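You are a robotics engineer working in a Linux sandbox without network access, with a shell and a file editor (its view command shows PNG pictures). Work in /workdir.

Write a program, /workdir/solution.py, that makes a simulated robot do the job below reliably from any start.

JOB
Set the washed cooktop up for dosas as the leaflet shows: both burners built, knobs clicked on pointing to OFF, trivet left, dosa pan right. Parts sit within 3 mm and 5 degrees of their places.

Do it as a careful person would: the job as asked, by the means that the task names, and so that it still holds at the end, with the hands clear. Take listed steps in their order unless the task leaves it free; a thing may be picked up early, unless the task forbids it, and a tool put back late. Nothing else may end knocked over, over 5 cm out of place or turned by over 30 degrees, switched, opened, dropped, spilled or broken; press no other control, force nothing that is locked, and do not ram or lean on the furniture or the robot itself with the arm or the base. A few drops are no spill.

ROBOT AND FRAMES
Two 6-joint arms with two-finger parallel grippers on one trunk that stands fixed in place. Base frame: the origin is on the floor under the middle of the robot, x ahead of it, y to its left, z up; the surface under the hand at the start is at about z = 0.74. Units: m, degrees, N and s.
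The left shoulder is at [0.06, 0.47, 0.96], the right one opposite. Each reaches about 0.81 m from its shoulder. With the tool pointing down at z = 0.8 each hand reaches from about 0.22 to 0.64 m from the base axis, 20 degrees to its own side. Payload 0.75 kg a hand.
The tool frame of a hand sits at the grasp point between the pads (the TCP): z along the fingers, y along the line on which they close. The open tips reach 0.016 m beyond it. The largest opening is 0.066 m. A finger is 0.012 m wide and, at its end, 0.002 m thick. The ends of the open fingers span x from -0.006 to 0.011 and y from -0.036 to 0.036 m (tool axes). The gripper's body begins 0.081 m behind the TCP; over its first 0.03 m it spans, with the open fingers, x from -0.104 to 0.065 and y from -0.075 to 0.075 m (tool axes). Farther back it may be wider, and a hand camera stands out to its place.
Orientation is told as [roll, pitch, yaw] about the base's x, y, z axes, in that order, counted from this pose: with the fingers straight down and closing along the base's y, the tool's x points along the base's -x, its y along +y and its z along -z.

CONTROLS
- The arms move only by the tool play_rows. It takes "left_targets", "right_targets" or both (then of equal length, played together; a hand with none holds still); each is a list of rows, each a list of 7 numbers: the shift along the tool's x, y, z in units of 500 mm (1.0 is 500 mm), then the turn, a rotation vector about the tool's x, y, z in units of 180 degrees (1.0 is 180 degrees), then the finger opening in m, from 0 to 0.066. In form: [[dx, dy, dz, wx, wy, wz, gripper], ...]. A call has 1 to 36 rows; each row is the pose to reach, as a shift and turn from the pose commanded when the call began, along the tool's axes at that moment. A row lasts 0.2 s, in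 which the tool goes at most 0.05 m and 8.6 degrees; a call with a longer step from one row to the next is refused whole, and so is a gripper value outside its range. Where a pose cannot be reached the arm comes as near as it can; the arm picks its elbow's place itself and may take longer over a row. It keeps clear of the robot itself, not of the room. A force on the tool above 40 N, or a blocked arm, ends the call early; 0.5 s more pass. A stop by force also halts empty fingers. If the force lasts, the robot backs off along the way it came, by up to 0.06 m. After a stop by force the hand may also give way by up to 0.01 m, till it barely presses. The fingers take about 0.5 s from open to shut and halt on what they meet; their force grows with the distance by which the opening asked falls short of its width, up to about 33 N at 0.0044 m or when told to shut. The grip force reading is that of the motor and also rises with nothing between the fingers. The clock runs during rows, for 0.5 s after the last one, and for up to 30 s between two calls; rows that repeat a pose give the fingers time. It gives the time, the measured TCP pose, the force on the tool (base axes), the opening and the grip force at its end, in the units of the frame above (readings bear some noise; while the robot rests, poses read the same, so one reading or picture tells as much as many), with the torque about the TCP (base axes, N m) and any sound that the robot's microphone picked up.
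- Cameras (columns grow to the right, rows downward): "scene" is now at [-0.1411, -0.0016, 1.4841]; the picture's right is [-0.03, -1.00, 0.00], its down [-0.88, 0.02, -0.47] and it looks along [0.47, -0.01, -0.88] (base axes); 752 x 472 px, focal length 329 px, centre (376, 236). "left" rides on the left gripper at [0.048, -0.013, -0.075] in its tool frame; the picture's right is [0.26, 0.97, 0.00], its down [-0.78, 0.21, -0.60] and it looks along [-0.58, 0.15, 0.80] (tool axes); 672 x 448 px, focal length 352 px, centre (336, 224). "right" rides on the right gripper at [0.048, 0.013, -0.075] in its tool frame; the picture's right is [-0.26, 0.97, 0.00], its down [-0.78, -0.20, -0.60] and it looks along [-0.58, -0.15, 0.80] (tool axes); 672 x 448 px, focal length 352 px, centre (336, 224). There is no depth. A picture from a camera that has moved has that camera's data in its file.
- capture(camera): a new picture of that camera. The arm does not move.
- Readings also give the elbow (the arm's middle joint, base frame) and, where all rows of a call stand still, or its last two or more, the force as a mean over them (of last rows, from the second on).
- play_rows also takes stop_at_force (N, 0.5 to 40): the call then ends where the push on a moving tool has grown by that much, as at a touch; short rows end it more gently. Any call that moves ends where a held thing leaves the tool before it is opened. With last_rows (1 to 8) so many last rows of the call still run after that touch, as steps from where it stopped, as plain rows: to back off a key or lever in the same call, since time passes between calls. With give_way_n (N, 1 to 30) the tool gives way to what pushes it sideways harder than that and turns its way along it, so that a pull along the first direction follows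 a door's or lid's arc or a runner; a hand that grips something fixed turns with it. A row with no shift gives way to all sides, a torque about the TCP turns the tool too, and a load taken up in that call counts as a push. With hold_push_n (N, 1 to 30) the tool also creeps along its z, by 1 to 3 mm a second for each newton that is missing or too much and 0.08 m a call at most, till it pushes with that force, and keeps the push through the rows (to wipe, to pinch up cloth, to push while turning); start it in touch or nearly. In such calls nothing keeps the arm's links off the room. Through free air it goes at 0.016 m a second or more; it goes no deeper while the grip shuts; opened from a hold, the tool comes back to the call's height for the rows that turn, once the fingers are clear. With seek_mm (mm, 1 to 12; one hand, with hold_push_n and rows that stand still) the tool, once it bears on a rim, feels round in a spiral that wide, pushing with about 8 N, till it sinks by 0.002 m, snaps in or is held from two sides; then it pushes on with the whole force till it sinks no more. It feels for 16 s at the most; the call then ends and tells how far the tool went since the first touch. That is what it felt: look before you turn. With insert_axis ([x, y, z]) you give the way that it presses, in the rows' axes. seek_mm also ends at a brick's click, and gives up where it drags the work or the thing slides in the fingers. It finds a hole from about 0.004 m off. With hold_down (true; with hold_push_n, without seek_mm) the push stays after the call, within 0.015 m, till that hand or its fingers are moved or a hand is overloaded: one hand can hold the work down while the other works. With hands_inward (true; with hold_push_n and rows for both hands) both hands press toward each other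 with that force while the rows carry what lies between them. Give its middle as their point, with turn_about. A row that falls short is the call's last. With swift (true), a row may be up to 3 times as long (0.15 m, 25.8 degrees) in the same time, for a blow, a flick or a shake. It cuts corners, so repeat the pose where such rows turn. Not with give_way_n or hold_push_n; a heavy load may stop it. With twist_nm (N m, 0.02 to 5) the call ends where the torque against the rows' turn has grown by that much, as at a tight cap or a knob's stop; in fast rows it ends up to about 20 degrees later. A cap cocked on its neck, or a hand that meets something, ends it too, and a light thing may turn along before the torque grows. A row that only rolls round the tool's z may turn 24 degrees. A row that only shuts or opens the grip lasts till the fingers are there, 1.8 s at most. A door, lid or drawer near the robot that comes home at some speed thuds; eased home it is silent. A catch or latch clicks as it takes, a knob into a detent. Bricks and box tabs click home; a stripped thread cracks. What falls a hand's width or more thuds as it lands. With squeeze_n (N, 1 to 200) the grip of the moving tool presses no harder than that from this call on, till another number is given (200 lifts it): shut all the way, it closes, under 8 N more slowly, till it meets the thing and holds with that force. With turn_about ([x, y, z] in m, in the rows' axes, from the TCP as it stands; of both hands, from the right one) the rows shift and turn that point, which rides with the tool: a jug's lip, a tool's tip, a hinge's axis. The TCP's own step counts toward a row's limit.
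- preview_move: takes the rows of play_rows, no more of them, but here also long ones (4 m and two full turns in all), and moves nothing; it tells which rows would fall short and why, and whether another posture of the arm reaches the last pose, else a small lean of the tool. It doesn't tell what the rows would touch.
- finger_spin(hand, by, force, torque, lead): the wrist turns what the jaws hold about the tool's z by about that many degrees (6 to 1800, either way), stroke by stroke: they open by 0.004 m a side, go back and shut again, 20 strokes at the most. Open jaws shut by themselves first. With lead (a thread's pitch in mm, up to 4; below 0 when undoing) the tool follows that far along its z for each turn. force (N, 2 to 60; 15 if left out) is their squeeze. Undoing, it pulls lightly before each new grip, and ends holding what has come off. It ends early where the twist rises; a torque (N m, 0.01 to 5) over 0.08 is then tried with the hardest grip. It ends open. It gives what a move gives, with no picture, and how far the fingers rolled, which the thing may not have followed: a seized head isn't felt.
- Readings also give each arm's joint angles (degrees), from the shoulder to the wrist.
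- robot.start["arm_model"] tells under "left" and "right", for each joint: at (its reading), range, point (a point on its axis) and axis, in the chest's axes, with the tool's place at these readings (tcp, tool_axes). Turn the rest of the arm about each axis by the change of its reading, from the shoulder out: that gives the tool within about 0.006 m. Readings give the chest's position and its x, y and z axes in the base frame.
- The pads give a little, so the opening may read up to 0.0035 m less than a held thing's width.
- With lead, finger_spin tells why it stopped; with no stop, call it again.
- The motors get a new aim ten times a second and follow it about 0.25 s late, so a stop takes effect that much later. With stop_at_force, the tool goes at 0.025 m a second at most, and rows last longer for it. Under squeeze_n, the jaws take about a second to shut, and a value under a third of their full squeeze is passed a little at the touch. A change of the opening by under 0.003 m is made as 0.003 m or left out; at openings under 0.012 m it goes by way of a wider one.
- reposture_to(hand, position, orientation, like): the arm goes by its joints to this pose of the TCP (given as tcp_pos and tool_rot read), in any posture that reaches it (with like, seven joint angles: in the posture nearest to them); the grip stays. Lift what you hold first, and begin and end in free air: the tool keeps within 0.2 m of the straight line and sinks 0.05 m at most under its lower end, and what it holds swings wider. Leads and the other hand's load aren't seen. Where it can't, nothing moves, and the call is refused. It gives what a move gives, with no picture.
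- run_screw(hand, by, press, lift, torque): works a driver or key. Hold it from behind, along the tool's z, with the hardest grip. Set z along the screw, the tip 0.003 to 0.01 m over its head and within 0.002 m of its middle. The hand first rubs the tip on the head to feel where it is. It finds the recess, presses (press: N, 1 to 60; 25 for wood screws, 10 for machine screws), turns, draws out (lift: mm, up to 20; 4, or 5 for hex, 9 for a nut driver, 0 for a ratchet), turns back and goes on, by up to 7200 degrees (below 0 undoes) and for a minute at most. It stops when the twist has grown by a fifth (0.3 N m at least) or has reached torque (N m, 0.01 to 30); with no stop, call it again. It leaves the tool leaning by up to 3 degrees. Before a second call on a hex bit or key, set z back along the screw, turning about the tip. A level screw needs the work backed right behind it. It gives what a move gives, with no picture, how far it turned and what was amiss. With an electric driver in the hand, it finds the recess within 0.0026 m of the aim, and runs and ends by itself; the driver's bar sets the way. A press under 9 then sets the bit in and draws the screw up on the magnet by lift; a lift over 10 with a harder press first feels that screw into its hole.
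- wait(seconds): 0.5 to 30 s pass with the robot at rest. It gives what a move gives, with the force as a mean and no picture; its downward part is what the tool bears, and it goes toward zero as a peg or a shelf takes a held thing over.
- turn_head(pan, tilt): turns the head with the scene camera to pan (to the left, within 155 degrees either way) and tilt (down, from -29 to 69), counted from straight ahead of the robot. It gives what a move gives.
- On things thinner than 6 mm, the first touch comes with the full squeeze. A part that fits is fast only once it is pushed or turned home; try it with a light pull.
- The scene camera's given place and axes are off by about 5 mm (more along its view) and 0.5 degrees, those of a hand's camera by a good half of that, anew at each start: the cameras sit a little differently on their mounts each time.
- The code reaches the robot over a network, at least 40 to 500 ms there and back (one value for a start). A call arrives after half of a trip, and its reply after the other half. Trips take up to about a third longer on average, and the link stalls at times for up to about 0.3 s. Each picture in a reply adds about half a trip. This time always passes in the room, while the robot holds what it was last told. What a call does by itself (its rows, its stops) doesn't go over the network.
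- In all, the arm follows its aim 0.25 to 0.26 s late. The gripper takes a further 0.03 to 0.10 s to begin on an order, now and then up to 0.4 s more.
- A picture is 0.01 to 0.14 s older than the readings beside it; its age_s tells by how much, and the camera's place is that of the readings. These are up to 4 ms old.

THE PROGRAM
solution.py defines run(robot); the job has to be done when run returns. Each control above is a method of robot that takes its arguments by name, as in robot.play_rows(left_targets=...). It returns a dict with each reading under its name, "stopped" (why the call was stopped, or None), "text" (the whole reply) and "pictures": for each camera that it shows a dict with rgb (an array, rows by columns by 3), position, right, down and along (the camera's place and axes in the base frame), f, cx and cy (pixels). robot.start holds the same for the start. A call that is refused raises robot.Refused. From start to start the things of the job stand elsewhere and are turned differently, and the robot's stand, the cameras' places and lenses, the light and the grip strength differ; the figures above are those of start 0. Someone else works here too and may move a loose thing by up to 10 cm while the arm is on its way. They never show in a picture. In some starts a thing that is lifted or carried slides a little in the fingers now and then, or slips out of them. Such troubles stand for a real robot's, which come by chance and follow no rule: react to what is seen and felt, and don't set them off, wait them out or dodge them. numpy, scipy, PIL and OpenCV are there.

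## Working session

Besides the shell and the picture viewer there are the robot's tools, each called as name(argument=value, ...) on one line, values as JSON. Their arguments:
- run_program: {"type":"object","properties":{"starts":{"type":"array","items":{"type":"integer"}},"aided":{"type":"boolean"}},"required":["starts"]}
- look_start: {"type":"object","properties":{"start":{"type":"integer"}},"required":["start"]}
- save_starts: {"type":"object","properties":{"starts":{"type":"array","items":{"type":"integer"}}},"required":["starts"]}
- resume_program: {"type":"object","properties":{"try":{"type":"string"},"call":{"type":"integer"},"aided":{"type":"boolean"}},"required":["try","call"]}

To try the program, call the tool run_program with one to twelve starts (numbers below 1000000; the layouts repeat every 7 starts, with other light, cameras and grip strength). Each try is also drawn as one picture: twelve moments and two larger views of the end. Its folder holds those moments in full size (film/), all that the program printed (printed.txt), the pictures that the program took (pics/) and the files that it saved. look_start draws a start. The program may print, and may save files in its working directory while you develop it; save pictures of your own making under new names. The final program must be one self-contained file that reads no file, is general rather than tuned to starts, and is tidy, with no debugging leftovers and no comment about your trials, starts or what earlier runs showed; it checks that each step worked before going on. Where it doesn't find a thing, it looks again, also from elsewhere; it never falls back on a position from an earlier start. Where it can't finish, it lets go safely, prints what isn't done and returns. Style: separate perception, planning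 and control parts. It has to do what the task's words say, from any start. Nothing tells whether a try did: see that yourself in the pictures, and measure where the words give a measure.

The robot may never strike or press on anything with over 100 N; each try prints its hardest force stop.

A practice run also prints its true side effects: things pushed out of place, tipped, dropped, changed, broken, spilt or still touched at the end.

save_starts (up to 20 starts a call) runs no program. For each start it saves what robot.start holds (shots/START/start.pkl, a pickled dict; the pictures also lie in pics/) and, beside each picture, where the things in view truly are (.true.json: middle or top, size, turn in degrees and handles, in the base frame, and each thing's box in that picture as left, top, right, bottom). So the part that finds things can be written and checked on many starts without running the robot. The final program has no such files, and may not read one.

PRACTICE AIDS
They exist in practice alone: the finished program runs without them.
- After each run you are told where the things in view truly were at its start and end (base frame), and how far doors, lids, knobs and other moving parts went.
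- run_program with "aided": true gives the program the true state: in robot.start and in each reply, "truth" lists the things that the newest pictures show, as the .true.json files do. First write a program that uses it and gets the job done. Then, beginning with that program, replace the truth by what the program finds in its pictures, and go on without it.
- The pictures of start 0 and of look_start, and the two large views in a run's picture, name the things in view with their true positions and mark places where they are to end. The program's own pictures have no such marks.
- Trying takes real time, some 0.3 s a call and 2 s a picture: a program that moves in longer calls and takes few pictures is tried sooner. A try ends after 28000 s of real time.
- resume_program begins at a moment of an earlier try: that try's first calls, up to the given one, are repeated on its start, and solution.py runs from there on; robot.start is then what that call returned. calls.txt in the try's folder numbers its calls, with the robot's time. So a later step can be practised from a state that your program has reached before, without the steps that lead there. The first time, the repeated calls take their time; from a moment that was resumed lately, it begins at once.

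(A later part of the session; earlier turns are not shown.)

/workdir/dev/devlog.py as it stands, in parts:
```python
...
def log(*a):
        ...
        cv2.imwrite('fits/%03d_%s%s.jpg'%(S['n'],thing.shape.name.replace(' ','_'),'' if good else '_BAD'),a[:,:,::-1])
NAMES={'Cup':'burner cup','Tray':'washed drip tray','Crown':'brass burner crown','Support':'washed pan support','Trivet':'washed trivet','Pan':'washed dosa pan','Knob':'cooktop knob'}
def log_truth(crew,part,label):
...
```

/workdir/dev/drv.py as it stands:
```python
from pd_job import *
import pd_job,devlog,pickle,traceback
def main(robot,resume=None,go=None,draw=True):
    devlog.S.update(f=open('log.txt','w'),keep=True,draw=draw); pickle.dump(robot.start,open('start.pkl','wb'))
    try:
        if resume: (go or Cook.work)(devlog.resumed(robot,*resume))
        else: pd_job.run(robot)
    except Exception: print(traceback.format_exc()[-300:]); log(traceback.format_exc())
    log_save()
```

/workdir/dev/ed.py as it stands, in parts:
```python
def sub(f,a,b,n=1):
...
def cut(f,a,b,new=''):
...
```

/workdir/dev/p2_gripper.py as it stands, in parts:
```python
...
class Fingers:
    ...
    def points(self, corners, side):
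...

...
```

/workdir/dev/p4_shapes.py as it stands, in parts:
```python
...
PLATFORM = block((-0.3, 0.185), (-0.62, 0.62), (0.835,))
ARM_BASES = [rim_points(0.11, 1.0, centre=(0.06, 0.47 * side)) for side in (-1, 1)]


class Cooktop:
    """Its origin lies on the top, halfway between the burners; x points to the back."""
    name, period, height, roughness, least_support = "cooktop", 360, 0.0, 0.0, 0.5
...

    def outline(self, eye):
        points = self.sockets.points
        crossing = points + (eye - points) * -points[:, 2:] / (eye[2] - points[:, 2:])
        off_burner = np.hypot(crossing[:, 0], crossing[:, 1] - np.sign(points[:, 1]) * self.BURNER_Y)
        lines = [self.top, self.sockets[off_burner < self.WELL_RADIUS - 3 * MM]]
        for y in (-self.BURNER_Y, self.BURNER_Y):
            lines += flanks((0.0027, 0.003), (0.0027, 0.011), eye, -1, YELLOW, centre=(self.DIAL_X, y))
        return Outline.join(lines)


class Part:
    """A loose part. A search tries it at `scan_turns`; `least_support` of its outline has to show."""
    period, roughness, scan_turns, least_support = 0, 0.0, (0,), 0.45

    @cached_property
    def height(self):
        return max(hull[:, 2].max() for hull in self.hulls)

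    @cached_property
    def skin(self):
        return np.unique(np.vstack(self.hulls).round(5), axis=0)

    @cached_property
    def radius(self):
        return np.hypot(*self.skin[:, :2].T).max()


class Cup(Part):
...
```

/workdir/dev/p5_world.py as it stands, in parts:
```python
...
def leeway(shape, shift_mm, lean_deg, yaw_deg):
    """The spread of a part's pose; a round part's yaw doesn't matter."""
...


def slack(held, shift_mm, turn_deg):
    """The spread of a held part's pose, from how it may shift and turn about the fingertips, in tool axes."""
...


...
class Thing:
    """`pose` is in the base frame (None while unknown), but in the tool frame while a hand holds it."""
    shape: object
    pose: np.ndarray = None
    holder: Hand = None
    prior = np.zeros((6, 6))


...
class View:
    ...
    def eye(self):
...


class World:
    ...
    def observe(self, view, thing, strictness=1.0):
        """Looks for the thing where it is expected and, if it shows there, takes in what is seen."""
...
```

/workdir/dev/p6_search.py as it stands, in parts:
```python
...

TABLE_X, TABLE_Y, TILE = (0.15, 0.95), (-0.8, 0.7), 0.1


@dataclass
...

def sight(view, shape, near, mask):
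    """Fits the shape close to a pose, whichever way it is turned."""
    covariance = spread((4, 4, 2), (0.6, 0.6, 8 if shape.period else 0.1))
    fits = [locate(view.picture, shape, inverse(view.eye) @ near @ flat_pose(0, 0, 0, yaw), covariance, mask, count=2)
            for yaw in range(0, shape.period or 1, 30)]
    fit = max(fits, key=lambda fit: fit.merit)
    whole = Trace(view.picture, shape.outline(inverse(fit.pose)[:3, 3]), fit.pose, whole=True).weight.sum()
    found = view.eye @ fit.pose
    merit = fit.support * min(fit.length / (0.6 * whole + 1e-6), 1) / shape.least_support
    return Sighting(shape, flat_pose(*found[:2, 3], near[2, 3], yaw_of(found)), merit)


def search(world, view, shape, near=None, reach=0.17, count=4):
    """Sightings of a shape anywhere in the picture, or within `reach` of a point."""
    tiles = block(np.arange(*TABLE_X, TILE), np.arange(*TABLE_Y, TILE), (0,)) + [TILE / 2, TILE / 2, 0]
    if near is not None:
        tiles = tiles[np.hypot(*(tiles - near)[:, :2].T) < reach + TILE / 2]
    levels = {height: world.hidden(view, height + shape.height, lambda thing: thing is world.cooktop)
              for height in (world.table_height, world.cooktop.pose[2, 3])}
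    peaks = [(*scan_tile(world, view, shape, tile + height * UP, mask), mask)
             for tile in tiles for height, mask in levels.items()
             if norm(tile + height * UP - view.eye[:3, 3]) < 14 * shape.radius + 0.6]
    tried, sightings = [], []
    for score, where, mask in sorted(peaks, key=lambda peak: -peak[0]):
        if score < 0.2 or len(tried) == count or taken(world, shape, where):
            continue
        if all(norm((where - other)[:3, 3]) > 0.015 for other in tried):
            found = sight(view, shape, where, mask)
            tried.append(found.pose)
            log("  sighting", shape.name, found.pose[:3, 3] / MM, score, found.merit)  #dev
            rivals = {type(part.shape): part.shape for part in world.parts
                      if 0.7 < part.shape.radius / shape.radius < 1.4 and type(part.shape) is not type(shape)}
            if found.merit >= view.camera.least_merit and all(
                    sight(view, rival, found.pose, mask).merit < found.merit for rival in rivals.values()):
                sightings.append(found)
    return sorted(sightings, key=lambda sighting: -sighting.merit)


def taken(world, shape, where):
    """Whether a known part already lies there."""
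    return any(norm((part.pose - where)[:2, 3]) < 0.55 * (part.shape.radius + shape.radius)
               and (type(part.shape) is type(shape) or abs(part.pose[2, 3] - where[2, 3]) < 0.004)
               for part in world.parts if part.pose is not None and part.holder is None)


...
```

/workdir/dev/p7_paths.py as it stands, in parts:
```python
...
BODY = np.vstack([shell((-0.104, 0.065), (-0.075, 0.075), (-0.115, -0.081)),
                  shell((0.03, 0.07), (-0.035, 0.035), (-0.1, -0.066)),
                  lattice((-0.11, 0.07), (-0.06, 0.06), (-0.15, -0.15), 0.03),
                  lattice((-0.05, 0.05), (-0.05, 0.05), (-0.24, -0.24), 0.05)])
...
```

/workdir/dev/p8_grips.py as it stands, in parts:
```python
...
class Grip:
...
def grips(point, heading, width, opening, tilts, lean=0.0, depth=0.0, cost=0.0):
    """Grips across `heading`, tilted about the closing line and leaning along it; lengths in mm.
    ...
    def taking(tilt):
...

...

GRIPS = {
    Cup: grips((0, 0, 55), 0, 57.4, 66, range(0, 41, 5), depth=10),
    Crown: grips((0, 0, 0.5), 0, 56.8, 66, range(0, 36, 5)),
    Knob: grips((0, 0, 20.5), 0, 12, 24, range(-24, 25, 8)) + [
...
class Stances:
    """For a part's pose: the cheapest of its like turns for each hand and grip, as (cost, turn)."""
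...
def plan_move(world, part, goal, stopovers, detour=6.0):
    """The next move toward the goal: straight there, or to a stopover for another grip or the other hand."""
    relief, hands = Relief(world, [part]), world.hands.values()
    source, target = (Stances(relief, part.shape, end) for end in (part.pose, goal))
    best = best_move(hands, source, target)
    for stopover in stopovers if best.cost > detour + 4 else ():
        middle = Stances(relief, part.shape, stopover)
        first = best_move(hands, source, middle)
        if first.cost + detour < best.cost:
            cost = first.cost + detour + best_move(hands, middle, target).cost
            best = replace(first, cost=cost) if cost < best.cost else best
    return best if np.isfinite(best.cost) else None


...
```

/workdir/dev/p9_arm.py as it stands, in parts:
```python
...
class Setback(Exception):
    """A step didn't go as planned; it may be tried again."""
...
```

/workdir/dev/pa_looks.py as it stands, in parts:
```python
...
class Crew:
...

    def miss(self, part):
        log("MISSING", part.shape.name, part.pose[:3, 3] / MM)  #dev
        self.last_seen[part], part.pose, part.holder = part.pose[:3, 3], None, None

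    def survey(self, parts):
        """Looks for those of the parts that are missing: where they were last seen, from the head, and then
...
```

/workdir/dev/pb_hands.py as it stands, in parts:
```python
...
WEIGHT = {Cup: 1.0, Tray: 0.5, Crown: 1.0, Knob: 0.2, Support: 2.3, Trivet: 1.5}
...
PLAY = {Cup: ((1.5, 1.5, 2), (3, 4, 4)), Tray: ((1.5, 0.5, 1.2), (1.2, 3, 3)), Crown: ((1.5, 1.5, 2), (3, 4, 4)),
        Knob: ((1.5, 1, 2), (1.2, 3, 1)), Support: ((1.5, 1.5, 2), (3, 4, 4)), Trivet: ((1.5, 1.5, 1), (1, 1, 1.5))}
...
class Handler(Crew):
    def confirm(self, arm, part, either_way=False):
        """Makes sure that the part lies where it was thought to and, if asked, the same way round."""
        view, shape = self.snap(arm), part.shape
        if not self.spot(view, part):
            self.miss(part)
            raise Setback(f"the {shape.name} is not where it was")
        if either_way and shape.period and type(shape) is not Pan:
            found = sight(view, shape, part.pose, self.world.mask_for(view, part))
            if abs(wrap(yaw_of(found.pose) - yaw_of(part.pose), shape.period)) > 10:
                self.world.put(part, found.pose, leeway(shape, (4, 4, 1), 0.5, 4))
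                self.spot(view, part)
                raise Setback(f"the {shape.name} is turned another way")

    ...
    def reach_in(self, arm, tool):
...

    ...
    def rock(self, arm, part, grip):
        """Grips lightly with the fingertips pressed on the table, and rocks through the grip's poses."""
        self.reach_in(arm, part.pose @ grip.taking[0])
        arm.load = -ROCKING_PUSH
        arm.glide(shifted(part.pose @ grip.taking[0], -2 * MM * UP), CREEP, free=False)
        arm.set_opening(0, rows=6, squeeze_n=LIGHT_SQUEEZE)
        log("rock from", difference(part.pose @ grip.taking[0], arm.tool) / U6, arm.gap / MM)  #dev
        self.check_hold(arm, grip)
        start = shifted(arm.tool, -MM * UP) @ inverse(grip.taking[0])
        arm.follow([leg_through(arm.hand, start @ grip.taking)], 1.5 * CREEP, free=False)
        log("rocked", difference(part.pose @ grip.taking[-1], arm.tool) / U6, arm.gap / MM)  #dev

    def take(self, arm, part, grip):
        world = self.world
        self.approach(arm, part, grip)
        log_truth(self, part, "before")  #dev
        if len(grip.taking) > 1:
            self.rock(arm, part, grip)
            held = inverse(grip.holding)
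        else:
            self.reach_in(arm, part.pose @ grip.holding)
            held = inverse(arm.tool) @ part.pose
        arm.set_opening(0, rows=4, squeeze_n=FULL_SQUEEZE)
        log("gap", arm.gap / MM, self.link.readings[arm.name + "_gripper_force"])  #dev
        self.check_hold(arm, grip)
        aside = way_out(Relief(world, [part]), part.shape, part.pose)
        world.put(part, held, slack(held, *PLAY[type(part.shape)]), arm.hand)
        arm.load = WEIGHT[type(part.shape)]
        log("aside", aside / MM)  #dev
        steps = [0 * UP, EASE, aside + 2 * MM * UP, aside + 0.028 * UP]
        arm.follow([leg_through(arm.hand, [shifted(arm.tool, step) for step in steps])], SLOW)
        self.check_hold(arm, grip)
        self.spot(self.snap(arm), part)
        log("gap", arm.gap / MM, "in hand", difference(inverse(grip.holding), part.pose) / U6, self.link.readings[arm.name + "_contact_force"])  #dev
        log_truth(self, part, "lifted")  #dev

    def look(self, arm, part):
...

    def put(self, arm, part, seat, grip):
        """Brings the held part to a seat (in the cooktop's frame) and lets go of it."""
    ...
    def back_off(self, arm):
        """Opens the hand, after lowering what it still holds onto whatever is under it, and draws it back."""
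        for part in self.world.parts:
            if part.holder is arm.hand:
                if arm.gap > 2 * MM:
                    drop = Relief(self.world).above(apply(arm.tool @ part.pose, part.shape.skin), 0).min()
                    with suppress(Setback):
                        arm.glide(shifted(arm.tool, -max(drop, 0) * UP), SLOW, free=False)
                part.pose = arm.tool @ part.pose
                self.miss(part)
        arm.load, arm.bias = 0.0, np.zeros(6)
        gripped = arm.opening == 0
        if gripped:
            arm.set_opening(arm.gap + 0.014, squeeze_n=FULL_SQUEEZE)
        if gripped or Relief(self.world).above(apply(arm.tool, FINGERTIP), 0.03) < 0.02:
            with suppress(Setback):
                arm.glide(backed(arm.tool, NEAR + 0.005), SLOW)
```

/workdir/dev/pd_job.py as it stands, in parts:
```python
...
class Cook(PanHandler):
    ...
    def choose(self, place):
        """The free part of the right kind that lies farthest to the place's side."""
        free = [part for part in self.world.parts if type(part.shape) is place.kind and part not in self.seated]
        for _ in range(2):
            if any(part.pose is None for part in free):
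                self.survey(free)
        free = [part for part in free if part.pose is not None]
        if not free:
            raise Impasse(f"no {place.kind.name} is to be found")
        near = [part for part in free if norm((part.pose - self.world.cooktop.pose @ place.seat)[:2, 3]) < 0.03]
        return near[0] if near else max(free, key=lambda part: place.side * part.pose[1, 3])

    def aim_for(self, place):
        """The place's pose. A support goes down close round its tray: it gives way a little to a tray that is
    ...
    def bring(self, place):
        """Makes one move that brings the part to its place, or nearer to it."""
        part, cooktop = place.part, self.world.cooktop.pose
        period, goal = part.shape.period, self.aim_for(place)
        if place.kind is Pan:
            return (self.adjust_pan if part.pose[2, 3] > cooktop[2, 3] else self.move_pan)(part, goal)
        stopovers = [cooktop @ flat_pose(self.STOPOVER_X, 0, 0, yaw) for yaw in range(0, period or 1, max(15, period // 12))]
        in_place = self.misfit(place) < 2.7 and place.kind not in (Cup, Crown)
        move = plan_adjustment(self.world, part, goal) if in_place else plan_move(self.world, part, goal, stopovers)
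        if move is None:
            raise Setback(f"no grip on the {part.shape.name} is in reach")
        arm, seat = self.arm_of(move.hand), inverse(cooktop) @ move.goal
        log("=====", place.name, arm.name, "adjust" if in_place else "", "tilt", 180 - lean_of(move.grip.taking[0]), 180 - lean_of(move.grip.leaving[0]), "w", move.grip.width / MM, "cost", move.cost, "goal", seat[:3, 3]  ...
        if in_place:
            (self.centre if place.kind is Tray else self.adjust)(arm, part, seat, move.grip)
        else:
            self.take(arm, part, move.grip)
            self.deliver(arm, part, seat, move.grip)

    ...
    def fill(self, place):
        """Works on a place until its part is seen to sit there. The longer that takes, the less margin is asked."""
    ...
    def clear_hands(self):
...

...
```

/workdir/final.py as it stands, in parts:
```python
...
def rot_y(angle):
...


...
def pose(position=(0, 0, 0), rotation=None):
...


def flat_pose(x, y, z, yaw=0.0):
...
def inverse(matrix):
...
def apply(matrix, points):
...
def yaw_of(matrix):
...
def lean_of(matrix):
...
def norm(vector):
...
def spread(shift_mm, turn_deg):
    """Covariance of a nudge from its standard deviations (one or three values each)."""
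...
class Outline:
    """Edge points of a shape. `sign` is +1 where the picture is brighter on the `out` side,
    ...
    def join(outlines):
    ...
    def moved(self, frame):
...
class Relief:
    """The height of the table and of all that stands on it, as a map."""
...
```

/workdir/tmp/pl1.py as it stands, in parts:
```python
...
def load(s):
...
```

```bash
cd /workdir/dev; cat p1_edges.py
```

```text
from p0_geometry import *  #dev

# ======================================================================================
# Perception 1: fitting the outline of a known shape to the edges in a picture.
# ======================================================================================

GREY, YELLOW = 0, 1
DIRECTIONS = 16


@dataclass
class Outline:
    """Edge points of a shape. `sign` is +1 where the picture is brighter on the `out` side,
    -1 where it is darker there and 0 where it may be either."""
    points: np.ndarray
    tangent: np.ndarray
    out: np.ndarray
    sign: np.ndarray
    channel: np.ndarray
    weight: np.ndarray

    @staticmethod
    def of(points, tangent, out, sign, channel=GREY, weight=1.0):
        count = len(points)
        return Outline(points, np.broadcast_to(tangent, (count, 3)), np.broadcast_to(out, (count, 3)),
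                       np.full(count, sign), np.full(count, channel), np.full(count, weight))

    @staticmethod
    def join(outlines):
        return Outline(*(np.concatenate(column) for column in zip(*(vars(o).values() for o in outlines))))

    def __getitem__(self, keep):
        return Outline(*(column[keep] for column in vars(self).values()))

    def __len__(self):
        return len(self.points)

    def moved(self, frame):
        axes = frame[:3, :3].T
        return Outline(apply(frame, self.points), self.tangent @ axes, self.out @ axes,
                       self.sign, self.channel, self.weight)


class Picture:
    """A camera picture; `blocked` marks the pixels that the robot itself covers."""

    def __init__(self, data):
        self.focal = float(data["f"])
        self.centre = np.array([data["cx"] - 0.5, data["cy"] - 0.5])
        left, _, right = np.linalg.svd(np.array([data["right"], data["down"], data["along"]], float).T)
        self.camera = pose(data["position"], left @ right)
        self.prepare(data["rgb"])

    def with_pixels(self, rgb):
        other = copy.copy(self)
        other.prepare(rgb)
        return other

    def prepare(self, rgb):
        self.rgb = np.uint8(rgb)
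        self.height, self.width = self.rgb.shape[:2]
        self.blocked = np.zeros((self.height, self.width), np.uint8)
        colour = self.rgb.astype(np.float32)
        grey = cv2.GaussianBlur(colour @ np.float32([0.33, 0.45, 0.22]), (0, 0), 0.7)
        self.white = float(np.percentile(grey[::4, ::4], 90))
        smooth = cv2.GaussianBlur(colour, (0, 0), 0.9)
        yellow = 200 * (smooth[..., 0] - smooth[..., 2]) / (smooth[..., 0] + smooth[..., 2] + 40)
        self.channels = [grey * np.float32(200 / self.white), yellow]
        self.scales = [cv2.GaussianBlur(self.channels[GREY], (0, 0), 2) * 0.035 + 1.2, np.full_like(yellow, 5.0)]
        self._maps = {}

    def project(self, points):
        """Pixels of points that are given in the camera's frame."""
        return self.centre + self.focal * points[..., :2] / np.maximum(points[..., 2:], 1e-3)

    def rays(self, pixels):
        plane = (np.asarray(pixels, float) - self.centre) / self.focal
        return np.concatenate([plane, np.ones_like(plane[..., :1])], -1)

    def sample(self, image, pixels):
        flat = np.float32(pixels).reshape(len(pixels), -1, 2)
        values = cv2.remap(image, flat[..., 0], flat[..., 1], cv2.INTER_LINEAR, borderMode=cv2.BORDER_REPLICATE)
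        return values.reshape(pixels.shape[:-1])

    def shows(self, pixels, mask=None, border=3):
        column, row = np.moveaxis(np.rint(np.clip(pixels, -1, 9999)).astype(np.int32), -1, 0)
        inside = (column >= border) & (column < self.width - border) & (row >= border) & (row < self.height - border)
        mask = self.blocked if mask is None else mask
        return inside & (mask[np.clip(row, 0, self.height - 1), np.clip(column, 0, self.width - 1)] == 0)

    def edge_maps(self, channel, radius):
        """For each direction, how well an edge that faces that way shows within `radius` pixels;
        the second half of the stack is for edges of either sign."""
        if (channel, 0) not in self._maps:
            image = cv2.GaussianBlur(self.channels[channel], (0, 0), 0.7)
            across, down = (cv2.Sobel(image, cv2.CV_32F, *axis, scale=1 / 8) for axis in ((1, 0), (0, 1)))
            size = np.hypot(across, down) + 1e-6
            strength = size ** 2 / (size ** 2 + self.scales[channel] ** 2)
            maps = []
            for angle in np.arange(DIRECTIONS) * 2 * np.pi / DIRECTIONS:
                facing = (across * np.float32(np.cos(angle)) + down * np.float32(np.sin(angle))) / size
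                maps.append(np.uint8(255 * strength * np.clip((facing - 0.82) / 0.14, 0, 1)))
            half = DIRECTIONS // 2
            self._maps[channel, 0] = maps + [np.maximum(maps[i], maps[i + half]) for i in range(half)]
        if (channel, radius) not in self._maps:
            kernel = cv2.getStructuringElement(cv2.MORPH_ELLIPSE, (2 * radius + 1,) * 2)
            self._maps[channel, radius] = np.array([cv2.dilate(m, kernel) for m in self._maps[channel, 0]])
        return self._maps[channel, radius]


@dataclass
class Fit:
    """A shape's pose in the camera's frame, with the share of its outline that was found there."""
    pose: np.ndarray
    covariance: np.ndarray
    support: float = 0.0
    length: float = 0.0
    surprise: float = 0.0

    @property
    def merit(self):
        return self.support - 0.004 * self.surprise ** 2


class Trace:
    """An outline as it falls on the picture: pixels, normals, and their change with a nudge."""

    def __init__(self, picture, outline, placed, mask=None, whole=False, most=np.inf, step=2.5):
        points = apply(placed, outline.points)
        pixels = picture.project(points)
        keep = np.flatnonzero((points[:, 2] > 0.02) & (whole | picture.shows(pixels, mask)))
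        keep = keep[np.linspace(0, len(keep) - 1, min(len(keep), most)).astype(int)]
        outline, points, pixels = outline[keep], points[keep], pixels[keep]
        depth = points[:, 2]
        slope = np.zeros((len(points), 2, 3))
        slope[:, 0, 0] = slope[:, 1, 1] = 1
        slope[:, :, 2] = -points[:, :2] / depth[:, None]
        slope = (slope * (picture.focal / depth)[:, None, None]) @ placed[:3, :3]
        along = np.einsum("nij,nj->ni", slope, outline.tangent)
        normal = unit(np.c_[along[:, 1], -along[:, 0]])
        normal *= np.where(np.einsum("ni,nij,nj->n", normal, slope, outline.out) < 0, -1, 1)[:, None]
        self.outline, self.points, self.pixels, self.normal = outline, points, pixels, normal
        self.weight = outline.weight * np.minimum(np.linalg.norm(along, axis=1) / step, 1.0)
        self.motion = np.concatenate([slope, np.cross(outline.points[:, None], slope)], axis=2)
        self.across = np.einsum("ni,nij->nj", normal, self.motion)


def nearest_edges(picture, trace, reach):
    """For each point: the offset along its normal to the likeliest edge, and how clear that edge is."""
    offsets = np.arange(-np.ceil(reach) - 2, np.ceil(reach) + 2.1, 0.5)
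    along = trace.normal[:, ::-1] * [1, -1]
    pixels = (trace.pixels[:, None, None] + offsets[None, :, None, None] * trace.normal[:, None, None]
              + np.array([-1.2, 0, 1.2])[None, None, :, None] * along[:, None, None])
    slope = np.zeros((len(pixels), len(offsets) - 2))
    for channel in np.unique(trace.outline.channel):
        these = trace.outline.channel == channel
        profile = picture.sample(picture.channels[channel], pixels[these]).mean(2)
        scale = picture.sample(picture.scales[channel], trace.pixels[these][:, None])
        slope[these] = (profile[:, 2:] - profile[:, :-2]) / scale
    sign = trace.outline.sign[:, None]
    slope = np.where(sign == 0, np.abs(slope), np.maximum(slope * sign, 0))
    slope = cv2.GaussianBlur(slope, (5, 1), 0.9)
    before, middle, after = slope[:, :-2], slope[:, 1:-1], slope[:, 2:]
    place = offsets[2:-2] + 0.25 * (after - before) / np.maximum(2 * middle - before - after, 1e-6)
    clear = np.where((middle >= before) & (middle > after), middle ** 2 / (middle ** 2 + 1), 0)
    best = np.argmax(clear * middle ** 0.25 * np.exp(-(place / reach) ** 2), axis=1)
    rows = np.arange(len(best))
    return np.clip(place[rows, best], -2 * reach, 2 * reach), clear[rows, best]


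def refine(picture, shape, start, expected, covariance, mask=None, reaches=(6, 4, 3, 2, 1.5, 1.5)):
    """Pulls the shape's outline from `start` onto the picture's edges, held by what was expected."""
    placed, stiffness = start, np.linalg.inv(covariance)
    slack = max(1.2, shape.roughness * picture.focal / norm(start[:3, 3]))
    for reach in np.maximum(reaches, 1.25 * slack):
        trace = Trace(picture, shape.outline(inverse(placed)[:3, 3]), placed, mask)
        if len(trace.pixels) < 8:
            return Fit(expected, covariance)
        offset, clear = nearest_edges(picture, trace, reach)
        gone, step = difference(expected, placed), np.zeros(6)
        for _ in range(4):
            miss = offset - trace.across @ step
            weight = trace.weight * clear / (1 + (miss / (0.4 * reach)) ** 2) ** 2 / (0.5 * reach) ** 2
            information = (trace.across.T * weight) @ trace.across + stiffness
            step = np.linalg.solve(information, (trace.across.T * weight) @ offset - stiffness @ gone)
        placed = placed @ nudge(step)
    found = np.minimum(1.6 * clear, 1) * np.exp(-(miss / slack) ** 2)
    gone = difference(expected, placed)
    length = float(trace.weight.sum())
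    return Fit(placed, np.linalg.inv(information), float(found @ trace.weight) / (length + 5), length,
               float(np.sqrt(gone @ stiffness @ gone)))


def edge_strength(picture, trace, pixels, radius):
    """How well each of the trace's points lies on an edge, for each set of pixels in `pixels`."""
    sign = trace.outline.sign
    facing = trace.normal * np.where(sign < 0, -1, 1)[:, None]
    layer = np.rint(np.arctan2(facing[:, 1], facing[:, 0]) * DIRECTIONS / (2 * np.pi)).astype(int) % DIRECTIONS
    layer = np.where(sign == 0, DIRECTIONS + layer % (DIRECTIONS // 2), layer)
    column = np.clip(np.rint(pixels[..., 0]).astype(np.int32), 0, picture.width - 1)
    row = np.clip(np.rint(pixels[..., 1]).astype(np.int32), 0, picture.height - 1)
    strength = np.zeros(row.shape, np.float32)
    for channel in np.unique(trace.outline.channel):
        these = trace.outline.channel == channel
        strength[:, these] = picture.edge_maps(channel, radius)[layer[these], row[:, these], column[:, these]]
    return strength / 255


def guesses(picture, shape, expected, covariance, mask, count):
    """The poses within the expected spread at which the outline matches best, on a coarse grid."""
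    trace = Trace(picture, shape.outline(inverse(expected)[:3, 3]), expected, mask, most=160)
    if len(trace.pixels) < 8:
        return [], 0
    root = np.linalg.cholesky(covariance)
    share = np.sqrt(trace.weight / trace.weight.sum())[:, None]
    _, sizes, axes = np.linalg.svd(share * trace.across @ root, full_matrices=False)
    for radius in (2, 3, 4, 6, 8, 11):
        halves = np.floor(2.6 * sizes / radius + 0.4).astype(int)
        if np.prod(2.0 * halves + 1) < 16000:
            break
    grid = np.stack(np.meshgrid(*(np.arange(-h, h + 1) * radius / max(s, 1e-9) for h, s in zip(halves, sizes))), -1)
    grid = grid.reshape(-1, 6)
    grid = grid[np.linalg.norm(grid, axis=1) < 3.3]
    deltas = grid @ axes @ root.T
    pixels = np.float32(trace.pixels) + (np.float32(deltas) @ np.float32(trace.motion).reshape(-1, 6).T
                                         ).reshape(len(grid), -1, 2)
    score = edge_strength(picture, trace, pixels, radius) @ trace.weight / trace.weight.sum() - 0.006 * (grid ** 2).sum(1)
    best = []
    for _ in range(count if radius < 6 else 3 * count):
        index = np.argmax(score)
        if np.isfinite(score[index]):
            best.append(expected @ nudge(deltas[index]))
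        score[np.linalg.norm((grid - grid[index]) * sizes, axis=1) < 1.8 * radius] = -np.inf
    return best, radius


def locate(picture, shape, expected, covariance, mask=None, count=4):
    """Finds the shape near its expected pose (camera frame); `covariance` is in the shape's axes."""
    starts, radius = guesses(picture, shape, expected, covariance, mask, count)
    reaches = [r for r in (14, 10, 7, 5, 3.5) if r <= 1.8 * radius] + [2.5, 2, 1.5, 1.5]
    fits = [refine(picture, shape, start, expected, covariance, mask, reaches) for start in starts]
    return max(fits, key=lambda fit: fit.merit, default=Fit(expected, covariance))


def circle(radius, height, sign, channel=GREY, weight=1.0, step=1.2 * MM, centre=(0, 0), arc=(0, 360)):
    count = int(np.clip(radius * (arc[1] - arc[0]) * DEG / step, 12, 300))
    angle = (arc[0] + (np.arange(count) + 0.5) * (arc[1] - arc[0]) / count) * DEG
    out = np.c_[np.cos(angle), np.sin(angle), 0 * angle]
    tangent = np.cross(UP, out) * radius * (arc[1] - arc[0]) * DEG / count
    return Outline.of(out * radius + [*centre, height], tangent, out, sign, channel, weight)


def segment(first, last, out, sign, channel=GREY, weight=1.0, step=1.2 * MM, trim=0.6 * MM):
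    first, last = np.asarray(first, float), np.asarray(last, float)
    length, along = norm(last - first) - 2 * trim, unit(last - first)
    count = max(1, int(round(length / step)))
    points = first + (trim + (np.arange(count)[:, None] + 0.5) * length / count) * along
    return Outline.of(points, along * length / count, out, sign, channel, weight)


def chain(corners, sign, **options):
    """The sides between level corners that run counter-clockwise round a thing."""
    corners = np.asarray(corners, float)
    return Outline.join([segment(a, b, np.cross(b - a, UP), sign, **options) for a, b in zip(corners, corners[1:])])


def rectangle(x0, x1, y0, y1, height, sign, **options):
    return chain([(x, y, height) for x, y in ((x0, y0), (x1, y0), (x1, y1), (x0, y1), (x0, y0))], sign, **options)


def flanks(lower, upper, eye, sign, channel=GREY, weight=1.0, centre=(0, 0)):
    """The two silhouette lines of an upright cone between two (radius, height) pairs."""
    slope = (lower[0] - upper[0]) / (upper[1] - lower[1])
    towards = eye[:2] - centre
    cosine = (lower[0] + slope * (lower[1] - eye[2])) / max(norm(towards), 1e-6)
    lines = []
    for side in (-1, 1) if abs(cosine) < 0.98 else ():
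        angle = np.arctan2(towards[1], towards[0]) + side * np.arccos(cosine)
        out = np.array([np.cos(angle), np.sin(angle), 0])
        ends = [out * radius + [*centre, height] for radius, height in (lower, upper)]
        lines.append(segment(*ends, out + slope * UP, sign, channel, weight, step=MM))
    return lines


def prism(corners, low, high, eye, sign, **options):
    """The silhouette of a counter-clockwise polygon that is drawn out along z."""
    corners = np.asarray(corners, float)
    following = np.roll(corners, -1, 0)
    outs = unit(np.cross(np.c_[following - corners, np.zeros(len(corners))], UP))
    facing = ((eye[:2] - corners) * outs[:, :2]).sum(1) > 0
    lines = []
    for index, (first, last, out) in enumerate(zip(corners, following, outs)):
        for height, cap in ((low, -1), (high, 1)):
            if facing[index] != (cap * (eye[2] - height) > 0) and norm(last - first) > 1.5 * MM:
                lines.append(segment((*first, height), (*last, height), out + cap * UP, sign, **options))
        if facing[index] != facing[index - 1] and high - low > 4 * MM:
            lines.append(segment((*first, low), (*first, high), out + outs[index - 1], sign, **options))
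    return lines


def silhouette(core, half_width, half_height, eye, side):
    """The outer (side 1) or inner (side -1) silhouette of a level bar of oval section round a core line."""
    out = unit(core.out)
    normal = unit(np.cross(core.tangent, eye - core.points))
    normal *= side * np.where((normal * out).sum(1, keepdims=True) < 0, -1, 1)
    sideways, upward = half_width * (normal * out).sum(1, keepdims=True), half_height * normal[:, 2:]
    offset = (half_width * sideways * out + half_height * upward * UP) / np.hypot(sideways, upward)
    return replace(core, points=core.points + offset, out=normal)


def tinted(outline, sign, weight=1.0):
    """The same edges as they show in yellowness, which tells a grey thing from its shadow."""
    return Outline.of(outline.points, outline.tangent, outline.out, sign, YELLOW, weight)


class Lathe:
    """A body of revolution, from its counter-clockwise (radius, height) profile in mm."""
    CELL = 0.25

    def __init__(self, profile, rims, step=1.2 * MM):
        self.profile = np.array(profile, float) * MM
        self.rims, self.step = rims, step
        cells = np.int32(np.rint(np.array(profile) / self.CELL))
        inside = np.zeros(cells.max(0)[::-1] + 2, np.uint8)
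        cv2.fillPoly(inside, [cells], 1)
        self.inside = cv2.erode(inside, np.ones((3, 3), np.uint8))
        self.inside[0] = 0
        self.steps = np.geomspace(1.2 * MM, 2.2 * self.profile.max(), 26)

    def pierced(self, points, directions):
        samples = (points[:, None] + self.steps[:, None] * unit(directions)[:, None]) / (self.CELL * MM)
        row = np.clip(np.rint(samples[..., 2]), 0, self.inside.shape[0] - 1).astype(int)
        column = np.minimum(np.rint(np.hypot(samples[..., 0], samples[..., 1])), self.inside.shape[1] - 1).astype(int)
        return self.inside[row, column].any(1)

    def outline(self, eye, sign, channel=GREY, inner_weight=0.5):
        """Silhouettes take the given sign and channel; edges within the body may have either sign."""
        sides = np.roll(self.profile, -1, 0) - self.profile
        normals = unit(sides[:, ::-1] * [1, -1])
        lines = []
        for index in self.rims:
            rim = circle(*self.profile[index], sign, channel, step=self.step)
            radial, upward = normals[index] + normals[index - 1]
            rim.out = rim.out * radial + UP * upward
            lines.append(rim)
        for corner, side in zip(self.profile, sides):
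            if side[1] > 3 * MM:
                lines += flanks(corner, corner + side, eye, sign, channel)
        edges = Outline.join(lines)
        edges = edges[~self.pierced(edges.points, eye - edges.points)]
        inner = self.pierced(edges.points, edges.points - eye)
        edges.sign[inner], edges.channel[inner] = 0, GREY
        edges.weight[inner] *= inner_weight
        return edges
```

```bash
cd /workdir/dev; cat ed.py; python3 - <<'E'
from ed import *
sub('p4_shapes.py','''    period, roughness, scan_turns, least_support = 0, 0.0, (0,), 0.45

''','''    period, roughness, scan_turns, least_support = 0, 0.0, (0,), 0.45

    @property
    def guises(self):
        """The ways in which it can come to rest, upright first."""
        return [self]

''')
sub('p4_shapes.py','''    def outline(self, eye):
        return Outline.join([self.BODY.outline(eye, 0), self.BORE])

''','''    @property
    def guises(self):
        return [Cup(), ToppledCup()]

    def outline(self, eye):
        body = self.BODY.outline(eye, 0)
        return Outline.join([body, self.BORE]) if eye[2] > self.height else body


class ToppledCup(Cup):
    """A cup that lies on its side, its top toward +x."""
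    period, scan_turns = 360, range(0, 360, 20)
    hulls = [apply(CUP_ON_ITS_SIDE, hull) for hull in Cup.hulls]

    def outline(self, eye):
        return Cup().outline(apply(inverse(CUP_ON_ITS_SIDE), eye)).moved(CUP_ON_ITS_SIDE)

''')
sub('p4_shapes.py','eye[2] > self.height else body','eye[2] > self.BORE.points[0, 2] else body')
sub('p4_shapes.py','''for side in (-1, 1)]


class Cooktop''','''for side in (-1, 1)]
CUP_ON_ITS_SIDE = pose((-0.038, 0, 0.01435), rot_y(73.1))


class Cooktop''')
sub('p5_world.py','''    holder: Hand = None
    prior''','''    holder: Hand = None
    fallen: bool = False
    prior''')
sub('p6_search.py','''TABLE_X, TABLE_Y, TILE = (0.15, 0.95), (-0.8, 0.7), 0.1
''','''TABLE_X, TABLE_Y, TILE = (0.15, 0.95), (-0.8, 0.7), 0.1
ASKEW = spread((0, 0, 5), (5, 5, 0))  # how a part may lie that has fallen onto others
''')
sub('p6_search.py','''def sight(view, shape, near, mask):''','''def sight(view, shape, near, mask, askew=False):''')
sub('p6_search.py','''8 if shape.period else 0.1))
''','''8 if shape.period else 0.1)) + askew * ASKEW
''')
sub('p6_search.py','def search(world, view, shape, near=None, reach=0.17, count=4):','def search(world, view, shape, near, count, askew, reach=0.17):')
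sub('p6_search.py','taken(world, shape, where):\n            continue','taken(world, shape, where, askew):\n            continue')
sub('p6_search.py','found = sight(view, shape, where, mask)','found = sight(view, shape, where, mask, askew)')
sub('p6_search.py','''    return sorted(sightings, key=lambda sighting: -sighting.merit)
''','''    return sightings
''')
cut('p6_search.py','def taken(',None,'''def taken(world, shape, where, askew):
    """Whether a known part already lies there. One that lies askew may do so on a larger one."""
    return any(norm((part.pose - where)[:2, 3]) < 0.55 * (part.shape.radius + shape.radius)
               and (part.shape.name == shape.name or abs(part.pose[2, 3] - where[2, 3]) < 0.004)
               and not (askew and part.shape.radius > 1.5 * shape.radius)
               for part in world.parts if part.pose is not None and part.holder is None)


def adopt(world, view, part, sighting, askew):
    """Takes a sighting for a missing part, if it bears a closer look."""
    if not taken(world, sighting.shape, sighting.pose, askew):
        part.shape = sighting.shape
        world.put(part, sighting.pose, leeway(part.shape, (8, 8, 1.5), 0.4, 4) + askew * ASKEW)
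        if not world.observe(view, part):
            part.pose = None
        else: log("found", type(part.shape).__name__, part.pose[:3, 3] / MM, yaw_of(part.pose), lean_of(part.pose), sighting.merit, askew)  #dev


def discover(world, view, near=None):
    """Searches a picture for the parts that are missing. One that has fallen may have toppled, or lie askew."""
    for name, askew in product(dict.fromkeys(part.shape.name for part in world.parts), (False, True)):
        missing = [part for part in world.parts
                   if part.pose is None and part.shape.name == name and (part.fallen or not askew)]
        if missing:
            shapes = missing[0].shape.guises[:None if any(part.fallen for part in missing) else 1]
            sightings = [sighting for shape in shapes
                         for sighting in search(world, view, shape, near, 2 + len(missing), askew)]
            for sighting, part in product(sorted(sightings, key=lambda sighting: -sighting.merit), missing):
                if part.pose is None:
                    adopt(world, view, part, sighting, askew)
''')
sub('p8_grips.py','''GRIPS = {
    Cup: grips((0, 0, 55), 0, 57.4, 66, range(0, 41, 5), depth=10),
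''','''def cup_grips(tilts):
    return grips((0, 0, 55), 0, 57.4, 66, tilts, depth=10)


GRIPS = {
    Cup: cup_grips(range(0, 41, 5)),
    ToppledCup: [replace(grip, taking=[CUP_ON_ITS_SIDE @ flat_pose(0, 0, 0, roll) @ grip.holding],
                         cost=((tilt - 50) / 25) ** 2 + (roll / 15) ** 2)
                 for tilt in range(30, 86, 5) for grip in cup_grips([tilt]) for roll in range(-30, 31, 15)],
''')
sub('p8_grips.py','''    relief, hands = Relief(world, [part]), world.hands.values()
    source, target = (Stances(relief, part.shape, end) for end in (part.pose, goal))
''','''    relief, hands, upright = Relief(world, [part]), world.hands.values(), part.shape.guises[0]
    source, target = Stances(relief, part.shape, part.pose), Stances(relief, upright, goal)
''')
sub('p8_grips.py','middle = Stances(relief, part.shape, stopover)','middle = Stances(relief, upright, stopover)')
sub('pa_looks.py','''            self.miss(part)
            raise Setback(f"the {part.shape.name} is not where it was put")''','''            self.miss(part, fallen=True)
            raise Setback(f"the {part.shape.name} is not where it was put")''')
sub('pa_looks.py','''    def miss(self, part):''','''    def miss(self, part, fallen=False):''')
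sub('pa_looks.py','''part.pose[:3, 3], None, None
''','''part.pose[:3, 3], None, None
        part.fallen |= fallen
''')
sub('pb_hands.py','''                part.pose = arm.tool @ part.pose
                self.miss(part)''','''                part.pose = arm.tool @ part.pose
                self.miss(part, fallen=True)''')
sub('pb_hands.py','''            self.reach_in(arm, part.pose @ grip.holding)
            held = inverse(arm.tool) @ part.pose
        arm.set_opening''','''            self.reach_in(arm, part.pose @ grip.taking[0])
            held = inverse(arm.tool) @ part.pose @ grip.taking[0] @ inverse(grip.holding)
        arm.set_opening''')
sub('pb_hands.py','''        world.put(part, held, slack(held, *PLAY[type(part.shape)]), arm.hand)
        arm.load = WEIGHT[type(part.shape)]
        log("aside"''','''        part.shape, part.fallen = part.shape.guises[0], False
        world.put(part, held, slack(held, *PLAY[type(part.shape)]), arm.hand)
        arm.load = WEIGHT[type(part.shape)]
        log("aside"''')
sub('pd_job.py','if type(part.shape) is place.kind and part not in self.seated]','if isinstance(part.shape, place.kind) and part not in self.seated]')
sub('pd_job.py','period, goal = part.shape.period, self.aim_for(place)','period, goal = place.kind.period, self.aim_for(place)')
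sub('devlog.py',"NAMES={'Cup':'burner cup',","NAMES={'Cup':'burner cup','ToppledCup':'burner cup',")
E
grep -n "search(\|taken(\|sight(" p*.py; for r in 4 5 6; do ls ../runs/068_start$r | tr '\n' ' '; echo; cat ../runs/068_start$r/printed.txt; done
```

```text
def sub(f,a,b,n=1):
    f='/workdir/dev/'+f; s=open(f).read(); assert s.count(a)>=1,(f,a); open(f,'w').write(s.replace(a,b) if n==0 else s.replace(a,b,n))
def cut(f,a,b,new=''):
    f='/workdir/dev/'+f; s=open(f).read(); i=s.index(a); j=s.index(b,i) if b else len(s); open(f,'w').write(s[:i]+new+s[j:])
p5_world.py:185:    def share_in_sight(self, view, thing):
p6_search.py:48:def sight(view, shape, near, mask, askew=False):
p6_search.py:60:def search(world, view, shape, near, count, askew, reach=0.17):
p6_search.py:72:        if score < 0.2 or len(tried) == count or taken(world, shape, where, askew):
p6_search.py:75:            found = sight(view, shape, where, mask, askew)
p6_search.py:81:                    sight(view, rival, found.pose, mask).merit < found.merit for rival in rivals.values()):
p6_search.py:86:def taken(world, shape, where, askew):
p6_search.py:96:    if not taken(world, sighting.shape, sighting.pose, askew):
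p6_search.py:112:                         for sighting in search(world, view, shape, near, 2 + len(missing), askew)]
pa_looks.py:87:            if type(part.shape) in (Cup, Crown) and self.world.share_in_sight(view, part) > 0.5:
pa_looks.py:133:                if self.world.share_in_sight(view, part) > 0.7 and not self.spot(view, part):
pb_hands.py:25:            found = sight(view, shape, part.pose, self.world.mask_for(view, part))
calls.txt film film.png log.pkl log.txt pics printed.txt solution.py start.pkl state_045.pkl state_062.pkl state_079.pkl state_095.pkl state_111.pkl state_127.pkl state_144.pkl state_160.pkl state_175.pkl state_191.pkl state_208.pkl state_354.pkl 
right knob from 97 moved [-3.  1.] z 0.756 tilt 0
left knob from 127 moved [3. 4.] z 0.756 tilt 0
right burner crown from 81 moved [-0.  1.] z 0.748 tilt 0
left burner crown from 68 moved [3. 0.] z 0.748 tilt 0
right knob from 73 moved [0. 1.] z 0.756 tilt 0
left knob from 120 moved [-1.  2.] z 0.756 tilt 0
right burner crown from 113 moved [-8. -0.] z 0.748 tilt 0
left burner crown from 72 moved [1. 0.] z 0.748 tilt 0
right knob from 120 moved [-19. -35.] z 0.756 tilt 0
left knob from 128 moved [ 2. -1.] z 0.756 tilt 0
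right burner cup from 49 moved [-25. -29.] z 0.764 tilt 73
left burner cup from 93 moved [-23.  66.] z 0.772 tilt 81
calls.txt film film.png log.pkl log.txt pics printed.txt solution.py start.pkl state_047.pkl state_063.pkl state_087.pkl state_103.pkl state_124.pkl state_140.pkl state_156.pkl state_175.pkl state_192.pkl 
right knob from 115 moved [-1. -1.] z 0.756 tilt 0
left knob from 112 moved [-1.  1.] z 0.756 tilt 0
right burner crown the burner crown is not where it was
left burner crown from 110 moved [ 0. -0.] z 0.748 tilt 0
right knob from 112 moved [-1.  1.] z 0.756 tilt 0
left knob the knob is turned another way
right burner crown from 86 moved [-6. -8.] z 0.748 tilt 0
left burner crown from 99 moved [-0.  2.] z 0.748 tilt 0
right knob from 117 moved [-0.  2.] z 0.756 tilt 0
left knob the knob is not where it was
right burner cup from 108 moved [0. 1.] z 0.776 tilt 0
left burner cup from 77 moved [ 8. 49.] z 0.765 tilt 73
calls.txt film film.png log.pkl log.txt pics printed.txt solution.py start.pkl state_045.pkl state_061.pkl state_079.pkl state_096.pkl state_112.pkl state_130.pkl state_147.pkl state_163.pkl state_179.pkl state_196.pkl state_212.pkl state_360.pkl 
right knob from 111 moved [ 1. -0.] z 0.756 tilt 0
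left knob from 129 moved [-0.  1.] z 0.756 tilt 0
right burner crown from 67 moved [-1. -9.] z 0.748 tilt 0
left burner crown from 74 moved [ 2. -0.] z 0.748 tilt 0
right knob from 56 moved [ 0. -1.] z 0.756 tilt 0
left knob from 56 moved [ 1. -1.] z 0.756 tilt 0
right burner crown from 107 moved [5. 3.] z 0.748 tilt 0
left burner crown from 85 moved [1. 1.] z 0.748 tilt 0
right knob from 86 moved [ 1. -1.] z 0.756 tilt 0
left knob from 64 moved [0. 0.] z 0.756 tilt 0
right burner cup from 119 moved [  0. -37.] z 0.765 tilt 73
left burner cup from 122 moved [-56.   1.] z 0.764 tilt 73
```

```bash
cd /workdir; cat > tmp/t_topple.py <<'E'
import sys; sys.path.insert(0,'/workdir/dev')
from drv import *
import glob
CK=[('068_start4',208),('068_start4',354),('068_start5',192),('068_start6',212),('068_start6',360)]
def go(c):
    for p in c.world.parts:
        if p.pose is None: p.fallen=True
    for place in c.places[:2]: c.fill(place)
    c.clear_hands()
def run(robot):
    def t(ck): return pickle.load(open('/workdir/runs/%s/state_%03d.pkl'%ck,'rb'))[1].link.readings['time_s']
    ck=min(CK,key=lambda ck:abs(t(ck)-robot.start['time_s'])); print(ck,t(ck),robot.start['time_s'])
    main(robot,ck,go,draw=True)
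E
cp tmp/t_topple.py solution.py; cd dev; python3 -c "import pd_job"; sed -n 205,210p ../runs/068_start4/calls.txt
```

```text
205 553.5 s play_rows
206 556.7 s play_rows
207 559.6 s wait
208 559.9 s capture
209 567.1 s play_rows
210 572.9 s play_rows
```

resume_program(try="068_start4", call=354, aided=true)

```text
start 4: the program ran to its end; ended at 1185 s after 47 calls; force stops 0; side effects: none; picture: runs/069_start4/film.png
truly, at the start (base frame, m): burner cup middle [0.372, 0.129, 0.776], turned -101.0 degrees; washed drip tray middle [0.322, 0.268, 0.747], turned -90.0 degrees; brass burner crown middle [0.375, -0.067, 0.748], turned -125.0 degrees; washed pan support middle [0.702, 0.396, 0.755], turned -62.0 degrees; burner cup middle [0.375, 0.034, 0.776], turned -85.0 degrees; washed drip tray middle [0.336, -0.459, 0.747], turned -90.0 degrees; brass burner crown middle [0.288, -0.023, 0.748], turned -95.0 degrees; washed pan support middle [0.4, 0.527, 0.755], turned -42.0 degrees; washed trivet middle [0.293, -0.246, 0.745], turned -95.0 degrees; washed dosa pan middle [0.648, -0.463, 0.753], turned 7.0 degrees; cooktop knob middle [0.291, 0.063, 0.756], turned -36.0 degrees; cooktop knob middle [0.272, -0.107, 0.756], turned -175.0 degrees
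truly, at the end (base frame, m): burner cup middle [0.635, 0.135, 0.8], turned 119.0 degrees; washed drip tray middle [0.323, 0.269, 0.747], turned -91.0 degrees; brass burner crown middle [0.365, -0.065, 0.748], turned -129.0 degrees; washed pan support middle [0.702, 0.396, 0.755], turned -62.0 degrees; burner cup middle [0.635, -0.135, 0.8], turned 124.0 degrees; washed drip tray middle [0.336, -0.459, 0.747], turned -90.0 degrees; brass burner crown middle [0.287, -0.024, 0.748], turned -96.0 degrees; washed pan support middle [0.4, 0.527, 0.755], turned -42.0 degrees; washed trivet middle [0.293, -0.246, 0.745], turned -95.0 degrees; washed dosa pan middle [0.648, -0.463, 0.753], turned 7.0 degrees; cooktop knob middle [0.278, 0.073, 0.756], turned -37.0 degrees; cooktop knob middle [0.229, -0.141, 0.756], turned -150.0 degrees
('068_start4', 354) 1047.4 1047.7
```

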